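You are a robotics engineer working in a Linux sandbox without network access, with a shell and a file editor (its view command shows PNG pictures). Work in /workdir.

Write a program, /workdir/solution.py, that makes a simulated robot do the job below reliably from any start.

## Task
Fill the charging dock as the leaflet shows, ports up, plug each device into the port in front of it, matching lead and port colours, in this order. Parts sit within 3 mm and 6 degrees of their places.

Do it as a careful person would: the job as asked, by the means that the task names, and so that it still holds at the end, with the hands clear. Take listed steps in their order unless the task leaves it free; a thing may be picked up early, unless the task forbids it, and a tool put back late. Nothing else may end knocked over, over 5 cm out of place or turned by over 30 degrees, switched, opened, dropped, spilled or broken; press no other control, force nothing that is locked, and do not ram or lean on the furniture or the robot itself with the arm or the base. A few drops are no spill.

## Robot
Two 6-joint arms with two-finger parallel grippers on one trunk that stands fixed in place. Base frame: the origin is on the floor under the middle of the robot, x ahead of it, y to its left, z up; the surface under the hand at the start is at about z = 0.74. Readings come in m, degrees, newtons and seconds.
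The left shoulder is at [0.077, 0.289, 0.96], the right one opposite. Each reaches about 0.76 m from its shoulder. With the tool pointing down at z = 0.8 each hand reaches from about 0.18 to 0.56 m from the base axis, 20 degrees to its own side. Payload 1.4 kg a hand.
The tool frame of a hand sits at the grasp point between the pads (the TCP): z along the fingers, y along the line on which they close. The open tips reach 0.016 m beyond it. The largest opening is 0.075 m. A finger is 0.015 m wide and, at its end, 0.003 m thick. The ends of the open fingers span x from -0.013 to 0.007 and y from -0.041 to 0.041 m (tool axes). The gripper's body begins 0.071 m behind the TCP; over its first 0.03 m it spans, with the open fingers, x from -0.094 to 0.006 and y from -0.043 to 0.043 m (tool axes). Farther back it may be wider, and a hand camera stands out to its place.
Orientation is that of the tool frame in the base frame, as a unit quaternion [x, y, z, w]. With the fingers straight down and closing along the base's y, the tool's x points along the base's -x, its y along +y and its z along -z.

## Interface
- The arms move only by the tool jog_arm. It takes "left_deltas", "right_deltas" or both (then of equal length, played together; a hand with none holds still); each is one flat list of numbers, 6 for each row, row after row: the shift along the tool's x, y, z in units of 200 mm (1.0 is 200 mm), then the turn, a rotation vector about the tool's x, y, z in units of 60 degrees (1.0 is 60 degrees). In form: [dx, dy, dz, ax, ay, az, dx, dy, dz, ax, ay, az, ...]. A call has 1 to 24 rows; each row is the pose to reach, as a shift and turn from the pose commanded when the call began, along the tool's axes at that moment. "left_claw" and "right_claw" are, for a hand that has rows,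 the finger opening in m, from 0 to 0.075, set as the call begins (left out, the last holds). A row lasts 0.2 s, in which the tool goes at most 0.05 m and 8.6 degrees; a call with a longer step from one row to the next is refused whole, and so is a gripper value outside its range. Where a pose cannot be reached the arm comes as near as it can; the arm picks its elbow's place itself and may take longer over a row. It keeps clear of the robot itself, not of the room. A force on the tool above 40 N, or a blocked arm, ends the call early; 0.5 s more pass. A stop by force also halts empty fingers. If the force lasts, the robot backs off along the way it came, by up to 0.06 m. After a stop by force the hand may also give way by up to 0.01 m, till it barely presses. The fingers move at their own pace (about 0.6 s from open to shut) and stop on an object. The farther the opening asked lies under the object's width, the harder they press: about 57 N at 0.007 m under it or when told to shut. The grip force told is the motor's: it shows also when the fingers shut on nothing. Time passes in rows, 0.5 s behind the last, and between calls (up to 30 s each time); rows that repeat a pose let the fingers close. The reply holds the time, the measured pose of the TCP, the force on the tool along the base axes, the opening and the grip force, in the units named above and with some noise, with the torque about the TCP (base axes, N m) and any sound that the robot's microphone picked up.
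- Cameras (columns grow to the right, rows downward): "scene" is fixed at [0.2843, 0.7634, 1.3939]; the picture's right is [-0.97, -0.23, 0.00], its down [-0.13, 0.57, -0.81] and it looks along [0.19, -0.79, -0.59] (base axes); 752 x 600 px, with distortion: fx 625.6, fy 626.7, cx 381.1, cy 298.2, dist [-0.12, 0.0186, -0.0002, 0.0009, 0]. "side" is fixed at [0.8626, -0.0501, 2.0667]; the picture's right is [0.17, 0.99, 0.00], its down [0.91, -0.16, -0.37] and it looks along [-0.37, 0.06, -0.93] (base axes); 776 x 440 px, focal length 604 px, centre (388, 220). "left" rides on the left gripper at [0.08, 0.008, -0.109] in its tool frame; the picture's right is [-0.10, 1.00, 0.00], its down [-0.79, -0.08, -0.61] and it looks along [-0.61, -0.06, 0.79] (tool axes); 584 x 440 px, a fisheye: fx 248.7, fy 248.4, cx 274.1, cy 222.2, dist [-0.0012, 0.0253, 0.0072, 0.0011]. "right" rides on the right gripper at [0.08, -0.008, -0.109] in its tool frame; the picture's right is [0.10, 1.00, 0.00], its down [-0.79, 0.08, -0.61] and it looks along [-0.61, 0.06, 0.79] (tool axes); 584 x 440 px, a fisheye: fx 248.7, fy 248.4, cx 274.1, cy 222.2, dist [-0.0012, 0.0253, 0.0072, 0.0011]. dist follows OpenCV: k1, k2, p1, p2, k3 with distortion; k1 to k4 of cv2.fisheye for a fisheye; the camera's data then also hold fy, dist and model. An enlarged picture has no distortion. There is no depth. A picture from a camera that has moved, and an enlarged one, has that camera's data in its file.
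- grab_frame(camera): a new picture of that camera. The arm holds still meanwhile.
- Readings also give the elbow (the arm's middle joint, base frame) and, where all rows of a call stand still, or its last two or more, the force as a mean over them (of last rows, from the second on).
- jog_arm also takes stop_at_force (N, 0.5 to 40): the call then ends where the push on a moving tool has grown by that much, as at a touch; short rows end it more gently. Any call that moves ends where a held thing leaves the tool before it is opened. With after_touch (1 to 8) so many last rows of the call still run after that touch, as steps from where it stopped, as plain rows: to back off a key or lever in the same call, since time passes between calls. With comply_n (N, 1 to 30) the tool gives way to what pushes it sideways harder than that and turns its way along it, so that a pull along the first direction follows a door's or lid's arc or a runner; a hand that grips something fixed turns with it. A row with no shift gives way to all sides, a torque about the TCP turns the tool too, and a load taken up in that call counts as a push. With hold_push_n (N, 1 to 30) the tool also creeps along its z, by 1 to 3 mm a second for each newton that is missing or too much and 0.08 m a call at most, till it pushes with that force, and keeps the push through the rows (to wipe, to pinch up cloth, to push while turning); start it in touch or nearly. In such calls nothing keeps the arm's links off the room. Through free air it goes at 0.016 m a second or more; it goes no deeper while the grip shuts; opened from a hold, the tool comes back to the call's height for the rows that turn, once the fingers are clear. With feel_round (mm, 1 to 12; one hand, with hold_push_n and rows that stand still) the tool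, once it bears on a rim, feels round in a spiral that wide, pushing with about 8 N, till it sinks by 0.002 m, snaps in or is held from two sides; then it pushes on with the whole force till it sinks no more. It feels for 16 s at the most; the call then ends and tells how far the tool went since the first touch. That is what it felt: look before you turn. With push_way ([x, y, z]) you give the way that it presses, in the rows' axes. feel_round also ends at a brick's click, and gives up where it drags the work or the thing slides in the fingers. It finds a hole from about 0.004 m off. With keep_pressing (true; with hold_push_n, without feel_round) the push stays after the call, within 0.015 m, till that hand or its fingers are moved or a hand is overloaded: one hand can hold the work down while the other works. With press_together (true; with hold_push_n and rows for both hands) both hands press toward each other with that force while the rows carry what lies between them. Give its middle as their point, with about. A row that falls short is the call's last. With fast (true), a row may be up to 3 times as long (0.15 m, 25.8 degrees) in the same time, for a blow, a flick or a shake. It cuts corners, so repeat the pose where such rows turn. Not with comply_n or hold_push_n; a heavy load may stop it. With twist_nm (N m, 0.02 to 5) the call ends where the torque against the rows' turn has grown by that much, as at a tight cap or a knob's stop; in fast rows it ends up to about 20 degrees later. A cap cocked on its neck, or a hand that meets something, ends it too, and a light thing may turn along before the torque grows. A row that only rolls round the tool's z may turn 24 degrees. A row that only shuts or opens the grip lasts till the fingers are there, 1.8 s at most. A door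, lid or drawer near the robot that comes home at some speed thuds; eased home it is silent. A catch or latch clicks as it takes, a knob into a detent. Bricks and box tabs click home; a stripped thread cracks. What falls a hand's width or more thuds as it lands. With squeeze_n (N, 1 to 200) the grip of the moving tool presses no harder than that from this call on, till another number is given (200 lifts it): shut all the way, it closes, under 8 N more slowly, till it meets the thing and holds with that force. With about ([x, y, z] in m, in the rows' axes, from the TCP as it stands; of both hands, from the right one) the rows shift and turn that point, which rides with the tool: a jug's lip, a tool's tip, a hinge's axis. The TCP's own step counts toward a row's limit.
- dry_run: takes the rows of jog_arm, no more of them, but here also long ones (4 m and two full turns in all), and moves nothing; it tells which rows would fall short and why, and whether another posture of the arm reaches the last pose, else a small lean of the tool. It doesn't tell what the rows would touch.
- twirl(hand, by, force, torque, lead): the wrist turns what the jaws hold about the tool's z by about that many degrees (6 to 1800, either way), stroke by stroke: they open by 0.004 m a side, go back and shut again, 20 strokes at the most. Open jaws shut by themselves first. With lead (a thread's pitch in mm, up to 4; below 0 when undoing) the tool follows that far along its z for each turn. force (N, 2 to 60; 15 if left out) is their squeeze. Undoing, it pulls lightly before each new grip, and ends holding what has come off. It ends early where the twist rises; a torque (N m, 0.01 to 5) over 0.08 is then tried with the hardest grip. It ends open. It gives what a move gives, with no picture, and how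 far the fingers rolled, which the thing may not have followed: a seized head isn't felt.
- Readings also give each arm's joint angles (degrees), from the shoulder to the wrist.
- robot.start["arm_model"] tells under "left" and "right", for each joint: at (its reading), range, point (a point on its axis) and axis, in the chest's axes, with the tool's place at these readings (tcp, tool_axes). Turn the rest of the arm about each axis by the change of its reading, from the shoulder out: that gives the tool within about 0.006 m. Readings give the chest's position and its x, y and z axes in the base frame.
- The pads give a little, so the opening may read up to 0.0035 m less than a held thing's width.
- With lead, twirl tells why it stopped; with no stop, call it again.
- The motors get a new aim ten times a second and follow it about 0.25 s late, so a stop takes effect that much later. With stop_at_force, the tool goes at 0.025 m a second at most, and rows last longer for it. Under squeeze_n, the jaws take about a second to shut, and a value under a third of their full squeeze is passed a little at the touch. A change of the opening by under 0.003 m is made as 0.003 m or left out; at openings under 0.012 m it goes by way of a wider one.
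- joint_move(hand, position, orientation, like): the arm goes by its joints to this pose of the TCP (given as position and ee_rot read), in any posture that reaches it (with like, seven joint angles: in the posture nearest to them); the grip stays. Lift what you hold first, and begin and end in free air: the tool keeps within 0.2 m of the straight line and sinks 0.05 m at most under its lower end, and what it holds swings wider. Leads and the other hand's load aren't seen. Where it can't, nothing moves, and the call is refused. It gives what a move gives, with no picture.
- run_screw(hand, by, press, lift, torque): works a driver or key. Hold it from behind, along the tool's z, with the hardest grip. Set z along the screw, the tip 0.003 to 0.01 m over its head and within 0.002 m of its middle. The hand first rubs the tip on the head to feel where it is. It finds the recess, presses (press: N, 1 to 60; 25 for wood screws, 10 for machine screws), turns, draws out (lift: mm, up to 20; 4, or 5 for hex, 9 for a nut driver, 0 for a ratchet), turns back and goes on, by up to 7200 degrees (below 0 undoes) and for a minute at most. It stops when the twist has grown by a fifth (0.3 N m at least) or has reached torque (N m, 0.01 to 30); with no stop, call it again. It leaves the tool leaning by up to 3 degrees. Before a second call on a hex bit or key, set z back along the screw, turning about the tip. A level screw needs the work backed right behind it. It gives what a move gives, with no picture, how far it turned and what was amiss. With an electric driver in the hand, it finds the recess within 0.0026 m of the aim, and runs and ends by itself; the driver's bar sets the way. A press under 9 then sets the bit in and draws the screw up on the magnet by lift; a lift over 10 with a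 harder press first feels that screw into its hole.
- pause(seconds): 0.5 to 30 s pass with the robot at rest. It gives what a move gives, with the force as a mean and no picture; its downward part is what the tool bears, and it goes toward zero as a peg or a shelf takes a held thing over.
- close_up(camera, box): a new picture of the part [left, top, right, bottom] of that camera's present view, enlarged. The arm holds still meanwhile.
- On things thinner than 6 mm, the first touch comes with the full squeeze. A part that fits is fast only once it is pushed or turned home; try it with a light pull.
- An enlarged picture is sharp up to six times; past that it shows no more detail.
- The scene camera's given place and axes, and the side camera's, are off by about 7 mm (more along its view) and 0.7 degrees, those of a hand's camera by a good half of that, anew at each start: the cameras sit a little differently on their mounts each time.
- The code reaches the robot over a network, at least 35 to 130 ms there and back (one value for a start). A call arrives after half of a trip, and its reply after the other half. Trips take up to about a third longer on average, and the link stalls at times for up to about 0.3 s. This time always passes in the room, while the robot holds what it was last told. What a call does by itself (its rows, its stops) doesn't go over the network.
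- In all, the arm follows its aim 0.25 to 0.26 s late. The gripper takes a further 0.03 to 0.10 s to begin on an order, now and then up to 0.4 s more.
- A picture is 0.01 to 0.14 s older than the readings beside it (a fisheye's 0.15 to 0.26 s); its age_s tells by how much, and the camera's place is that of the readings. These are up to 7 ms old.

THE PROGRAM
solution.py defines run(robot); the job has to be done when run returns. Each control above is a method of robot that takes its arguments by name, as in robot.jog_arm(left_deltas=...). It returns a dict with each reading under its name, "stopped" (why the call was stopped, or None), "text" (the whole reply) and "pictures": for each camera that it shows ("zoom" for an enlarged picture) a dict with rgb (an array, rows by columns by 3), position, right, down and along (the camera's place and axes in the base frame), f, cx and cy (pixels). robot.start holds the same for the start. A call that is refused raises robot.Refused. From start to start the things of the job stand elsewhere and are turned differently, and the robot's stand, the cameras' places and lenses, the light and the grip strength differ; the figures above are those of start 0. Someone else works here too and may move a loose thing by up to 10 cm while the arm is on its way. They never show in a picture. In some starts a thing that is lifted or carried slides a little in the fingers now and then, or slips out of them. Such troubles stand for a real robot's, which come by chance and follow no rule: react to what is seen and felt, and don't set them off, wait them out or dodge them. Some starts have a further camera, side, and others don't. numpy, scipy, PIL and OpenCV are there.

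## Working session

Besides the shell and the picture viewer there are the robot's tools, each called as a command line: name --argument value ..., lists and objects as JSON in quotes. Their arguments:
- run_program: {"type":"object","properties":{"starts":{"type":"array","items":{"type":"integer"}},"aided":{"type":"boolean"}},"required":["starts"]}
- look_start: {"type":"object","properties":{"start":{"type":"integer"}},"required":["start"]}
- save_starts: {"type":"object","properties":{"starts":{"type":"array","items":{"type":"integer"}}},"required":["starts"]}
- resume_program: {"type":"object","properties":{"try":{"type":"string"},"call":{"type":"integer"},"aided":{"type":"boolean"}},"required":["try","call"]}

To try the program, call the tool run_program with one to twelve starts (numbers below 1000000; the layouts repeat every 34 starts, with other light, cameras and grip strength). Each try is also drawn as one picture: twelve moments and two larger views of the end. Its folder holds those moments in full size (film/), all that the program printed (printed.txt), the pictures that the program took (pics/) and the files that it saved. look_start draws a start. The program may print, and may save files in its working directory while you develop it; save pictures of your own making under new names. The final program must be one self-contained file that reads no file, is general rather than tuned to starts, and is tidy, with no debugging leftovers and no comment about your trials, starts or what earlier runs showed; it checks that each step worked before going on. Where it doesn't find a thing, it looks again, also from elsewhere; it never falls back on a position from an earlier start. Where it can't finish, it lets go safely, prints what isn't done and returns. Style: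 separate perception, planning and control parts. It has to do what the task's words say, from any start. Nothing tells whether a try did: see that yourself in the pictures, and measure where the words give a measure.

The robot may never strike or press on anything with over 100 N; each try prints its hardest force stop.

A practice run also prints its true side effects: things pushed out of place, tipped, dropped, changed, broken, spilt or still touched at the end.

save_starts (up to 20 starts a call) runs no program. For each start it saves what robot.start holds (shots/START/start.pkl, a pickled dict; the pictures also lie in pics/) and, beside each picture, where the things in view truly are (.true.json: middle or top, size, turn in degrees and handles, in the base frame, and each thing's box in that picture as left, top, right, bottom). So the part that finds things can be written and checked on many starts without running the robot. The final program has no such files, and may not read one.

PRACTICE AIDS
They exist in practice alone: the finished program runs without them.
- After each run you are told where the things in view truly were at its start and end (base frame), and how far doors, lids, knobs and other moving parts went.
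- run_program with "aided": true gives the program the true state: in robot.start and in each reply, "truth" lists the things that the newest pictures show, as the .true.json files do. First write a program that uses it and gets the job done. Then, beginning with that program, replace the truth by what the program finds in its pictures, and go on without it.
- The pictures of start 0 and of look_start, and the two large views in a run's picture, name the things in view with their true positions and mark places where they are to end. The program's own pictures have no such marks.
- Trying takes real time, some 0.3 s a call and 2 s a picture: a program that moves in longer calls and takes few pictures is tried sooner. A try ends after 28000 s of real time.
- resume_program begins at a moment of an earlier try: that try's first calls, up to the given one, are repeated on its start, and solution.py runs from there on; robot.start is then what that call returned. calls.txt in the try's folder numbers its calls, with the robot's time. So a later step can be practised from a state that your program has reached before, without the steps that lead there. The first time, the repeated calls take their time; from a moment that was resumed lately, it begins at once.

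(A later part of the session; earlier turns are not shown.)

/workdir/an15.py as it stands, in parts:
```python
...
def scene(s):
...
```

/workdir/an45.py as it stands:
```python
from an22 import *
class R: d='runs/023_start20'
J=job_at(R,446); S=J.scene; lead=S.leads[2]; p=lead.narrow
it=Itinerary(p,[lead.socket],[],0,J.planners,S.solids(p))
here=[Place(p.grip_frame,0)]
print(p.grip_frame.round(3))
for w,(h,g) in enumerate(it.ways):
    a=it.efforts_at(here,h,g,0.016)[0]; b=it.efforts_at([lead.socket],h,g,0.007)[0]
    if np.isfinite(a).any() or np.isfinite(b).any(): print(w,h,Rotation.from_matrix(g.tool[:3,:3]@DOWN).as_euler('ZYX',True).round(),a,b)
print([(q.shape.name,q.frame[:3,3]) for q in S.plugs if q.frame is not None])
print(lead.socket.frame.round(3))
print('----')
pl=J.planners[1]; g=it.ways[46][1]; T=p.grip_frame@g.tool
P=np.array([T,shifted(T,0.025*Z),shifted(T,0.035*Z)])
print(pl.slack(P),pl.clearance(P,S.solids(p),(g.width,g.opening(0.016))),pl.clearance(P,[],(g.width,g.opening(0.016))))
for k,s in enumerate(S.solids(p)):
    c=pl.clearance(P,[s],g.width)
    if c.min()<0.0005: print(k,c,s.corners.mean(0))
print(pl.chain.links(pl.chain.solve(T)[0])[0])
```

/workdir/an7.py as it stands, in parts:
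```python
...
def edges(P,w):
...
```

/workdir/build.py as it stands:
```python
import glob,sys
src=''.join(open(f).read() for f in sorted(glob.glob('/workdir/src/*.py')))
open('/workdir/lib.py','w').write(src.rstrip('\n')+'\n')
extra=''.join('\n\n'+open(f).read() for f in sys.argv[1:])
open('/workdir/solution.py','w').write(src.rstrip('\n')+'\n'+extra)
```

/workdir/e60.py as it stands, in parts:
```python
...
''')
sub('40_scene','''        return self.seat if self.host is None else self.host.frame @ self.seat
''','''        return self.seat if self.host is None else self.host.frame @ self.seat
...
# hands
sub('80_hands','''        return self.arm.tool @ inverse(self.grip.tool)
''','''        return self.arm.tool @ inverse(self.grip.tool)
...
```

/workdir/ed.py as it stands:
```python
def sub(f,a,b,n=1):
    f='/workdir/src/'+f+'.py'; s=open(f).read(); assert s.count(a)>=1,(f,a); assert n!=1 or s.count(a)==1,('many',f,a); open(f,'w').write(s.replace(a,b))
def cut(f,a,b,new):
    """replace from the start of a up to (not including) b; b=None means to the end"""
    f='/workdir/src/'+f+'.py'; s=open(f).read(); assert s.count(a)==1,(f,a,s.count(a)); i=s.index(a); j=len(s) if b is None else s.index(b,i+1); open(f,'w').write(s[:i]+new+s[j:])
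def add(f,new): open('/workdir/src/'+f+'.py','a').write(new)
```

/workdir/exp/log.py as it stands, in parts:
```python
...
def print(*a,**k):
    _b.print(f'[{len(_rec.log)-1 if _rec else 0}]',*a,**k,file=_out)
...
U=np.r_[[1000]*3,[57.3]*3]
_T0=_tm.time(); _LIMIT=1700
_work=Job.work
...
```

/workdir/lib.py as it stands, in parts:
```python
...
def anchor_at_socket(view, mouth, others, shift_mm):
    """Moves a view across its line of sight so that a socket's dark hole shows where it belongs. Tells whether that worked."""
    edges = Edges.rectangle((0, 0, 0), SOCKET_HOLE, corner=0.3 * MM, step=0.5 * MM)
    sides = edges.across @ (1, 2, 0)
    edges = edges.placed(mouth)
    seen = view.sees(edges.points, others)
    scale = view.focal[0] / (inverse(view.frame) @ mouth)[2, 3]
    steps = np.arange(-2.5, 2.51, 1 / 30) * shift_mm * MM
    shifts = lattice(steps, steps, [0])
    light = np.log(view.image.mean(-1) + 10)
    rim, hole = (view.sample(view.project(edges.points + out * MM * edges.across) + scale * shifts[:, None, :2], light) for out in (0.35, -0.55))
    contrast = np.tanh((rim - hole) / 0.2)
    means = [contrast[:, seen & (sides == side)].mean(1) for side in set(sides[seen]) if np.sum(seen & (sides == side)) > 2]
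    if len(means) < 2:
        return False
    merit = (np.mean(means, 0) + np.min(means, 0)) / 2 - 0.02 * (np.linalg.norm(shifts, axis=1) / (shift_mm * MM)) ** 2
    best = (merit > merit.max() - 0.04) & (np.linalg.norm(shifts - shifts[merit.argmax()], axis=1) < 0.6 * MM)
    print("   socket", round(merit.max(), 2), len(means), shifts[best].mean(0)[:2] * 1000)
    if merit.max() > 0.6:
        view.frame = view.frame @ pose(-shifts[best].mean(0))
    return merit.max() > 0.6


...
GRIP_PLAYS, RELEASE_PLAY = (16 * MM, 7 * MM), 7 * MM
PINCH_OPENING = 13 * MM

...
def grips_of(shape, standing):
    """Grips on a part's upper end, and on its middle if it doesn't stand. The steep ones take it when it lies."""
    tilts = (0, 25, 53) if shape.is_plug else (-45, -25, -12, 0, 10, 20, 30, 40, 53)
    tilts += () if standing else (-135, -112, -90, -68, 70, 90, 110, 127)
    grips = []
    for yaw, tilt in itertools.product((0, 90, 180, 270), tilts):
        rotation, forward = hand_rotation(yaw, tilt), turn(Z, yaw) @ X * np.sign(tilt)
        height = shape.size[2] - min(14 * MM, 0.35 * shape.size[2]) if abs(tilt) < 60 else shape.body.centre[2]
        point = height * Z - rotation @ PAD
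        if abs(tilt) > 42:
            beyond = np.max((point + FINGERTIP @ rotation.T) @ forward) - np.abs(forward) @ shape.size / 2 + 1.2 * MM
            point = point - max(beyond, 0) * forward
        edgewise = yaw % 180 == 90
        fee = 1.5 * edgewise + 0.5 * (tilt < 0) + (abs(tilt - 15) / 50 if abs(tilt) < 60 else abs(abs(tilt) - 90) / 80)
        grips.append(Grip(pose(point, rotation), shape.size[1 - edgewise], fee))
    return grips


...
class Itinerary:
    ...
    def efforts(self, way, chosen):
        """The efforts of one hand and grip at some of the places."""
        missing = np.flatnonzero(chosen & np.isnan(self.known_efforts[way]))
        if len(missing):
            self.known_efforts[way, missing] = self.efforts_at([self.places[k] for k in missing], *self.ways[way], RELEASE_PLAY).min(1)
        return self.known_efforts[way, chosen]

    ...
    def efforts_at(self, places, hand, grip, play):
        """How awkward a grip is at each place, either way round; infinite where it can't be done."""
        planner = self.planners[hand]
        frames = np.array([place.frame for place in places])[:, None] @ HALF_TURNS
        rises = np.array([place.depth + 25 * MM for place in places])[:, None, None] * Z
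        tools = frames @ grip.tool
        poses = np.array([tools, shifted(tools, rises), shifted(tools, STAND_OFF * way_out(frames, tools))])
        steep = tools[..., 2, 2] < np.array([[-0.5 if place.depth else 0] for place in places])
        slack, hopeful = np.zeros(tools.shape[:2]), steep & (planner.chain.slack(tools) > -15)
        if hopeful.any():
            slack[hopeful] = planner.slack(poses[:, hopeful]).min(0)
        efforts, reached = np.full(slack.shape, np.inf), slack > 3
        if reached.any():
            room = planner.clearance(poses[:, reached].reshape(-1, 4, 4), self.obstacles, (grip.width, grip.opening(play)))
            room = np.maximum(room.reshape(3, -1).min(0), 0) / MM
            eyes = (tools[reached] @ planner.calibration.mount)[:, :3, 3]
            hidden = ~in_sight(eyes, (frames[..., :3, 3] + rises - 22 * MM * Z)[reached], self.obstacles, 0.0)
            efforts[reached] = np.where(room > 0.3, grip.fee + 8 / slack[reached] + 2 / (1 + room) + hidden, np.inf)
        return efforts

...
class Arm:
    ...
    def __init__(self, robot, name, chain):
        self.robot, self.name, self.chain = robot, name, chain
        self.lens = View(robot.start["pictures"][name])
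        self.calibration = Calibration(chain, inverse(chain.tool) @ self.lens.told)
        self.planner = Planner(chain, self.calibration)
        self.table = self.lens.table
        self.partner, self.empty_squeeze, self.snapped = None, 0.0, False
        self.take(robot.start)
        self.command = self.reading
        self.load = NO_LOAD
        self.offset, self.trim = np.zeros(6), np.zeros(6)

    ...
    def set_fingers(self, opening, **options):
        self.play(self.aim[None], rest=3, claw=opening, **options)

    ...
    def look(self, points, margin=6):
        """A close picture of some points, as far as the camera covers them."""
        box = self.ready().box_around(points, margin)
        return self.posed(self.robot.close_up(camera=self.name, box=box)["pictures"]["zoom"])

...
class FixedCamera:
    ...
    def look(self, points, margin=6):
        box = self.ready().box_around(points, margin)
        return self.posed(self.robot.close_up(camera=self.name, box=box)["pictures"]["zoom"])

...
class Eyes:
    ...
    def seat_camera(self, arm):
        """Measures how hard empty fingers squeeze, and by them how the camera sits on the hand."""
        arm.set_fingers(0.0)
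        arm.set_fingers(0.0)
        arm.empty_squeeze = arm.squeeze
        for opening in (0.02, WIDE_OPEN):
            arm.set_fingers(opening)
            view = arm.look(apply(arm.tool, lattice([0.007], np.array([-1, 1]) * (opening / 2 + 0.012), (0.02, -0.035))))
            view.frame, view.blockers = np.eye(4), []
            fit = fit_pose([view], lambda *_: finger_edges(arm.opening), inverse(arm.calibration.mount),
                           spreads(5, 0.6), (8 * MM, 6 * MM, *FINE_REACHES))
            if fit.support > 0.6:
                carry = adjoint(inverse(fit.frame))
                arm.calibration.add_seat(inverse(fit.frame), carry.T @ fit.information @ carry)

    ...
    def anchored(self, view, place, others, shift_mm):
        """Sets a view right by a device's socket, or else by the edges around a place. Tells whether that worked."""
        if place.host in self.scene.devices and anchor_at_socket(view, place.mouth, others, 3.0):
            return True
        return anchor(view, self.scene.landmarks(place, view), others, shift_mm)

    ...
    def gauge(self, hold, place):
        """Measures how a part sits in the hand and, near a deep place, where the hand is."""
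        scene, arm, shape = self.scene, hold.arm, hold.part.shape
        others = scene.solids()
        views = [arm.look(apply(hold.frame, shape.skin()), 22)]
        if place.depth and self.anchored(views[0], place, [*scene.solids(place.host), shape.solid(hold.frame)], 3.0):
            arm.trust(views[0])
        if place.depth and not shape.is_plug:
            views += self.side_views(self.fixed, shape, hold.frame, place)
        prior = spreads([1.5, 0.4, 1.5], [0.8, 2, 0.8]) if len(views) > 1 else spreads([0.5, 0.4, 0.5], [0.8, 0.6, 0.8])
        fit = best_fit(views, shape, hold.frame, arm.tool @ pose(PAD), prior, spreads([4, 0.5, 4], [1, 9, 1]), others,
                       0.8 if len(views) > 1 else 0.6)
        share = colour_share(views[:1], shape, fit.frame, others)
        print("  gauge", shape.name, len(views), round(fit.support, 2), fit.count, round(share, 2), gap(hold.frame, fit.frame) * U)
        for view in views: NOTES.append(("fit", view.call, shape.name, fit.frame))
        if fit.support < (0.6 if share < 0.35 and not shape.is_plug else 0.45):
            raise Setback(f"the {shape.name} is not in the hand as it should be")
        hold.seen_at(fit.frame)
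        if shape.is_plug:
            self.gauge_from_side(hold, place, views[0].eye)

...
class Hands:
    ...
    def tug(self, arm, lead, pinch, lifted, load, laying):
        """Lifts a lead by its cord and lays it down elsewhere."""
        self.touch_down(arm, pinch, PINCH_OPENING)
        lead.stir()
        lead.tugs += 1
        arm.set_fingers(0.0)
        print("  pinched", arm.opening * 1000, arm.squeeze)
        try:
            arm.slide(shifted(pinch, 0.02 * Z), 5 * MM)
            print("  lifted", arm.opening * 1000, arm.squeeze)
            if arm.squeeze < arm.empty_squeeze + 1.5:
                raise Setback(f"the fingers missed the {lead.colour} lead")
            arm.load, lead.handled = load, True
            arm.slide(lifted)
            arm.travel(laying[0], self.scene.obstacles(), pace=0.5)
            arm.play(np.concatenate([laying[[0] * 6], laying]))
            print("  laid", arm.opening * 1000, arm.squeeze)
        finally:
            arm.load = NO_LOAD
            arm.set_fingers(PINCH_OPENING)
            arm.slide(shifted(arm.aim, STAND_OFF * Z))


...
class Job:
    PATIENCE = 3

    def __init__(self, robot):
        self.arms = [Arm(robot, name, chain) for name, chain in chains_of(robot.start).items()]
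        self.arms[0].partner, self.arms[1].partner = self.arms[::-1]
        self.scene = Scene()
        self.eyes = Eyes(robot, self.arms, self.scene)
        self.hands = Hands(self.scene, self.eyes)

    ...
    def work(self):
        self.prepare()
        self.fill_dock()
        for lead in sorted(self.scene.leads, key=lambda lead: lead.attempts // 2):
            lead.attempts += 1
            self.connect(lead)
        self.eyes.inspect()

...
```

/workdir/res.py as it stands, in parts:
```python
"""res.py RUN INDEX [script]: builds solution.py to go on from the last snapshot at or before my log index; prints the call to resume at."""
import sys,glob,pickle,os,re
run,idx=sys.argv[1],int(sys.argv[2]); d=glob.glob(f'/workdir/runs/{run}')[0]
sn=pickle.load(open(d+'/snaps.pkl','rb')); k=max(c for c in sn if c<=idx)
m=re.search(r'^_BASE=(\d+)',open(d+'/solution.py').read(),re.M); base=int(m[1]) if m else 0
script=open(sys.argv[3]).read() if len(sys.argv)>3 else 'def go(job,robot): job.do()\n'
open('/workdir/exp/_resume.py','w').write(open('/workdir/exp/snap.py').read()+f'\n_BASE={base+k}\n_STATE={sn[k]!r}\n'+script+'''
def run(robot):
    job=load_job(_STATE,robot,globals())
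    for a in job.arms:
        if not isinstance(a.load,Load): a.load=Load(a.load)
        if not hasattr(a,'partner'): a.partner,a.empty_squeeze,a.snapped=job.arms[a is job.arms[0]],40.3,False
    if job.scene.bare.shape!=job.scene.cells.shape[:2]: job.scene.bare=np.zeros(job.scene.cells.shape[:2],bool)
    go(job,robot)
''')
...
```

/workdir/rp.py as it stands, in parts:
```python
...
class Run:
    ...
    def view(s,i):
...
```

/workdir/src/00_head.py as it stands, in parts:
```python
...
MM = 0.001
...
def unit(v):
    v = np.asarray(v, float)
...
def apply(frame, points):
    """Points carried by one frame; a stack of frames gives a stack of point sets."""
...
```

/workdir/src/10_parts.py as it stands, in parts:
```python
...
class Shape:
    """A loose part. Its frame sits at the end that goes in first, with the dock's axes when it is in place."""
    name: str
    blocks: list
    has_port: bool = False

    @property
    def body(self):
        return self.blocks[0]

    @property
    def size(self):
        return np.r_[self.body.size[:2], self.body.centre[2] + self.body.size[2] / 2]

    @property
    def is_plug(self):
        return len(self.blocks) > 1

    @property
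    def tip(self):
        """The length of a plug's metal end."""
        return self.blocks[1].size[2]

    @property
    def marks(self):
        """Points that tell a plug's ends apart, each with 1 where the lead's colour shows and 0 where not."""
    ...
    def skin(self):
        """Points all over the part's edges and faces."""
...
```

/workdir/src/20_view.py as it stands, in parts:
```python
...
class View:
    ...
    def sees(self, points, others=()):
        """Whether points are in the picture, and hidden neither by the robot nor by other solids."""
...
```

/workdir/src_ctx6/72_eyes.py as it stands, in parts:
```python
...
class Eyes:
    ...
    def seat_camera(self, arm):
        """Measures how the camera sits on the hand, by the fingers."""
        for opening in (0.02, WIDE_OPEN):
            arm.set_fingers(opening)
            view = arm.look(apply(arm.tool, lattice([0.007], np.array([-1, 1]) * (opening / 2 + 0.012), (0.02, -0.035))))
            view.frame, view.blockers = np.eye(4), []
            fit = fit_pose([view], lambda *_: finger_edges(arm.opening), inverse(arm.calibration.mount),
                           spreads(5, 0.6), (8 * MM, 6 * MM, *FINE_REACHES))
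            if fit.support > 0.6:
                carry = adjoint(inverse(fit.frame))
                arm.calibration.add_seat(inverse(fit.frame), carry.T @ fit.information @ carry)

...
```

View /workdir/pics/a.png

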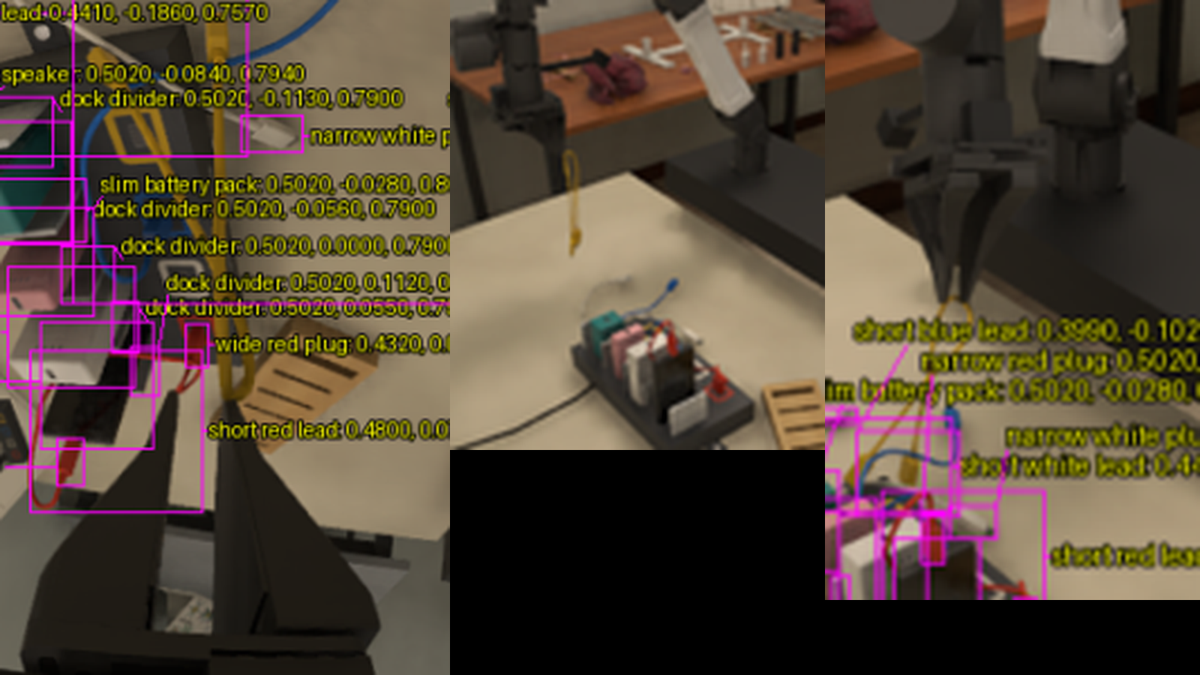

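```bash
cd /workdir && cat > e62.py <<'E'
from ed import *
sub('72_eyes','''        """Measures how hard empty fingers squeeze, and by them how the camera sits on the hand."""
        arm.set_fingers(0.0)
        arm.set_fingers(0.0)
        arm.empty_squeeze = arm.squeeze
''','''        """Measures how the camera sits on the hand, by the fingers."""
''')
sub('70_arm','self.partner, self.empty_squeeze, self.snapped = None, 0.0, False','self.partner, self.snapped = None, False')
sub('56_grip','PINCH_OPENING = 13 * MM','PINCH_OPENING, PINCH_WIDTH = 13 * MM, 1.2 * MM')
sub('80_hands','''        arm.set_fingers(0.0)
        print("  pinched"''','''        arm.set_fingers(PINCH_WIDTH)
        print("  pinched"''')
sub('80_hands','if arm.squeeze < arm.empty_squeeze + 1.5:','if arm.squeeze < 3:')
sub('56_grip','''    tilts += () if standing else (-135, -112, -90, -68, 70, 90, 110, 127)
''','''    tilts += () if standing else (-135, -112, -90, -68, 70, 90, 110, 127) + (61, 78) * shape.is_plug
''')
sub('56_grip','''        steep = tools[..., 2, 2] < np.array([[-0.5 if place.depth else 0] for place in places])
        slack, hopeful = np.zeros(tools.shape[:2]), steep & (planner.chain.slack(tools) > -15)
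''','''        tilts = np.degrees(np.arccos(np.clip(-tools[..., 2, 2], -1, 1)))
        slack, hopeful = np.zeros(tilts.shape), (tilts < [[place.most_tilt] for place in places]) & (planner.chain.slack(tools) > -15)
''')
sub('56_grip','''            efforts[reached] = np.where(room > 0.3, grip.fee + 8 / slack[reached] + 2 / (1 + room) + hidden, np.inf)
''','''            fees = grip.fee + hidden + np.maximum(tilts[reached] - 55, 0) / 9
            efforts[reached] = np.where(room > 0.3, fees + 8 / slack[reached] + 2 / (1 + room), np.inf)
''')
sub('40_scene','''    @property
    def mouth(self):
''','''    @property
    def is_socket(self):
        return self.host is not None and self.host.shape.has_port

    @property
    def most_tilt(self):
        """How far from upright a hand may work here."""
        return 82 if self.is_socket else 58 if self.depth else 90

    @property
    def mouth(self):
''')
sub('72_eyes','if place.host in self.scene.devices and anchor_at_socket','if place.is_socket and anchor_at_socket')
sub('36_fit','''    seen = view.sees(edges.points, others)
    scale''','''    seen = view.sees(edges.points, others) & (unit(view.eye - mouth[:3, 3])[2] > 0.12)
    scale''')
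sub('72_eyes','''        views = [arm.look(apply(hold.frame, shape.skin()), 22)]
''','''        views = [arm.look(apply(hold.frame, shape.skin()), 40 if place.is_socket else 22)]
''')
sub('90_job','PATIENCE = 3','PATIENCE = 6')
sub('90_job','lead.attempts // 2','lead.attempts // 4')
E
python3 e62.py; sed -i 's/_LIMIT=1700/_LIMIT=2700/' exp/log.py; sed -i 's/a.partner,a.empty_squeeze,a.snapped=\(.*\),40.3,False/a.partner,a.snapped=\1,False/' res.py an22.py; python3 build.py exp/log.py; python3 an45.py 2>&1 | sed -n 5,30p | cut -c1-80
```

```text
 [ 0.    0.    0.    1.  ]]
2 0 [  0. -53.   0.] [inf inf] [ inf 1.26]
7 0 [  0. -70.   0.] [inf inf] [ inf 3.52]
11 0 [  0. -61.   0.] [inf inf] [ inf 1.65]
12 0 [  0. -78.   0.] [inf inf] [ inf 4.29]
28 0 [180. -53.   0.] [inf inf] [1.26  inf]
33 0 [180. -70.   0.] [inf inf] [3.52  inf]
37 0 [180. -61.   0.] [inf inf] [1.65  inf]
38 0 [180. -78.   0.] [inf inf] [4.29  inf]
53 1 [  0. -25.   0.] [inf inf] [ inf 0.74]
54 1 [  0. -53.   0.] [inf inf] [ inf 1.23]
59 1 [  0. -70.   0.] [1.38  inf] [ inf 3.47]
60 1 [  0. -90.   0.] [1.1 inf] [inf inf]
63 1 [  0. -61.   0.] [1.58  inf] [ inf 1.61]
64 1 [  0. -78.   0.] [1.24  inf] [ inf 4.29]
66 1 [ 90. -25.   0.] [inf inf] [ inf 2.37]
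67 1 [ 90. -53.   0.] [inf inf] [ inf 2.81]
72 1 [ 90. -70.   0.] [inf inf] [ inf 4.36]
76 1 [ 90. -61.  -0.] [inf inf] [ inf 3.38]
77 1 [ 90. -78.   0.] [inf inf] [ inf 6.39]
79 1 [180. -25.   0.] [inf inf] [0.74  inf]
80 1 [180. -53.   0.] [inf inf] [1.23  inf]
85 1 [180. -70.   0.] [ inf 1.38] [3.47  inf]
86 1 [180. -90.   0.] [inf 1.1] [inf inf]
89 1 [180. -61.   0.] [ inf 1.58] [1.61  inf]
90 1 [180. -78.   0.] [ inf 1.24] [4.29  inf]
```

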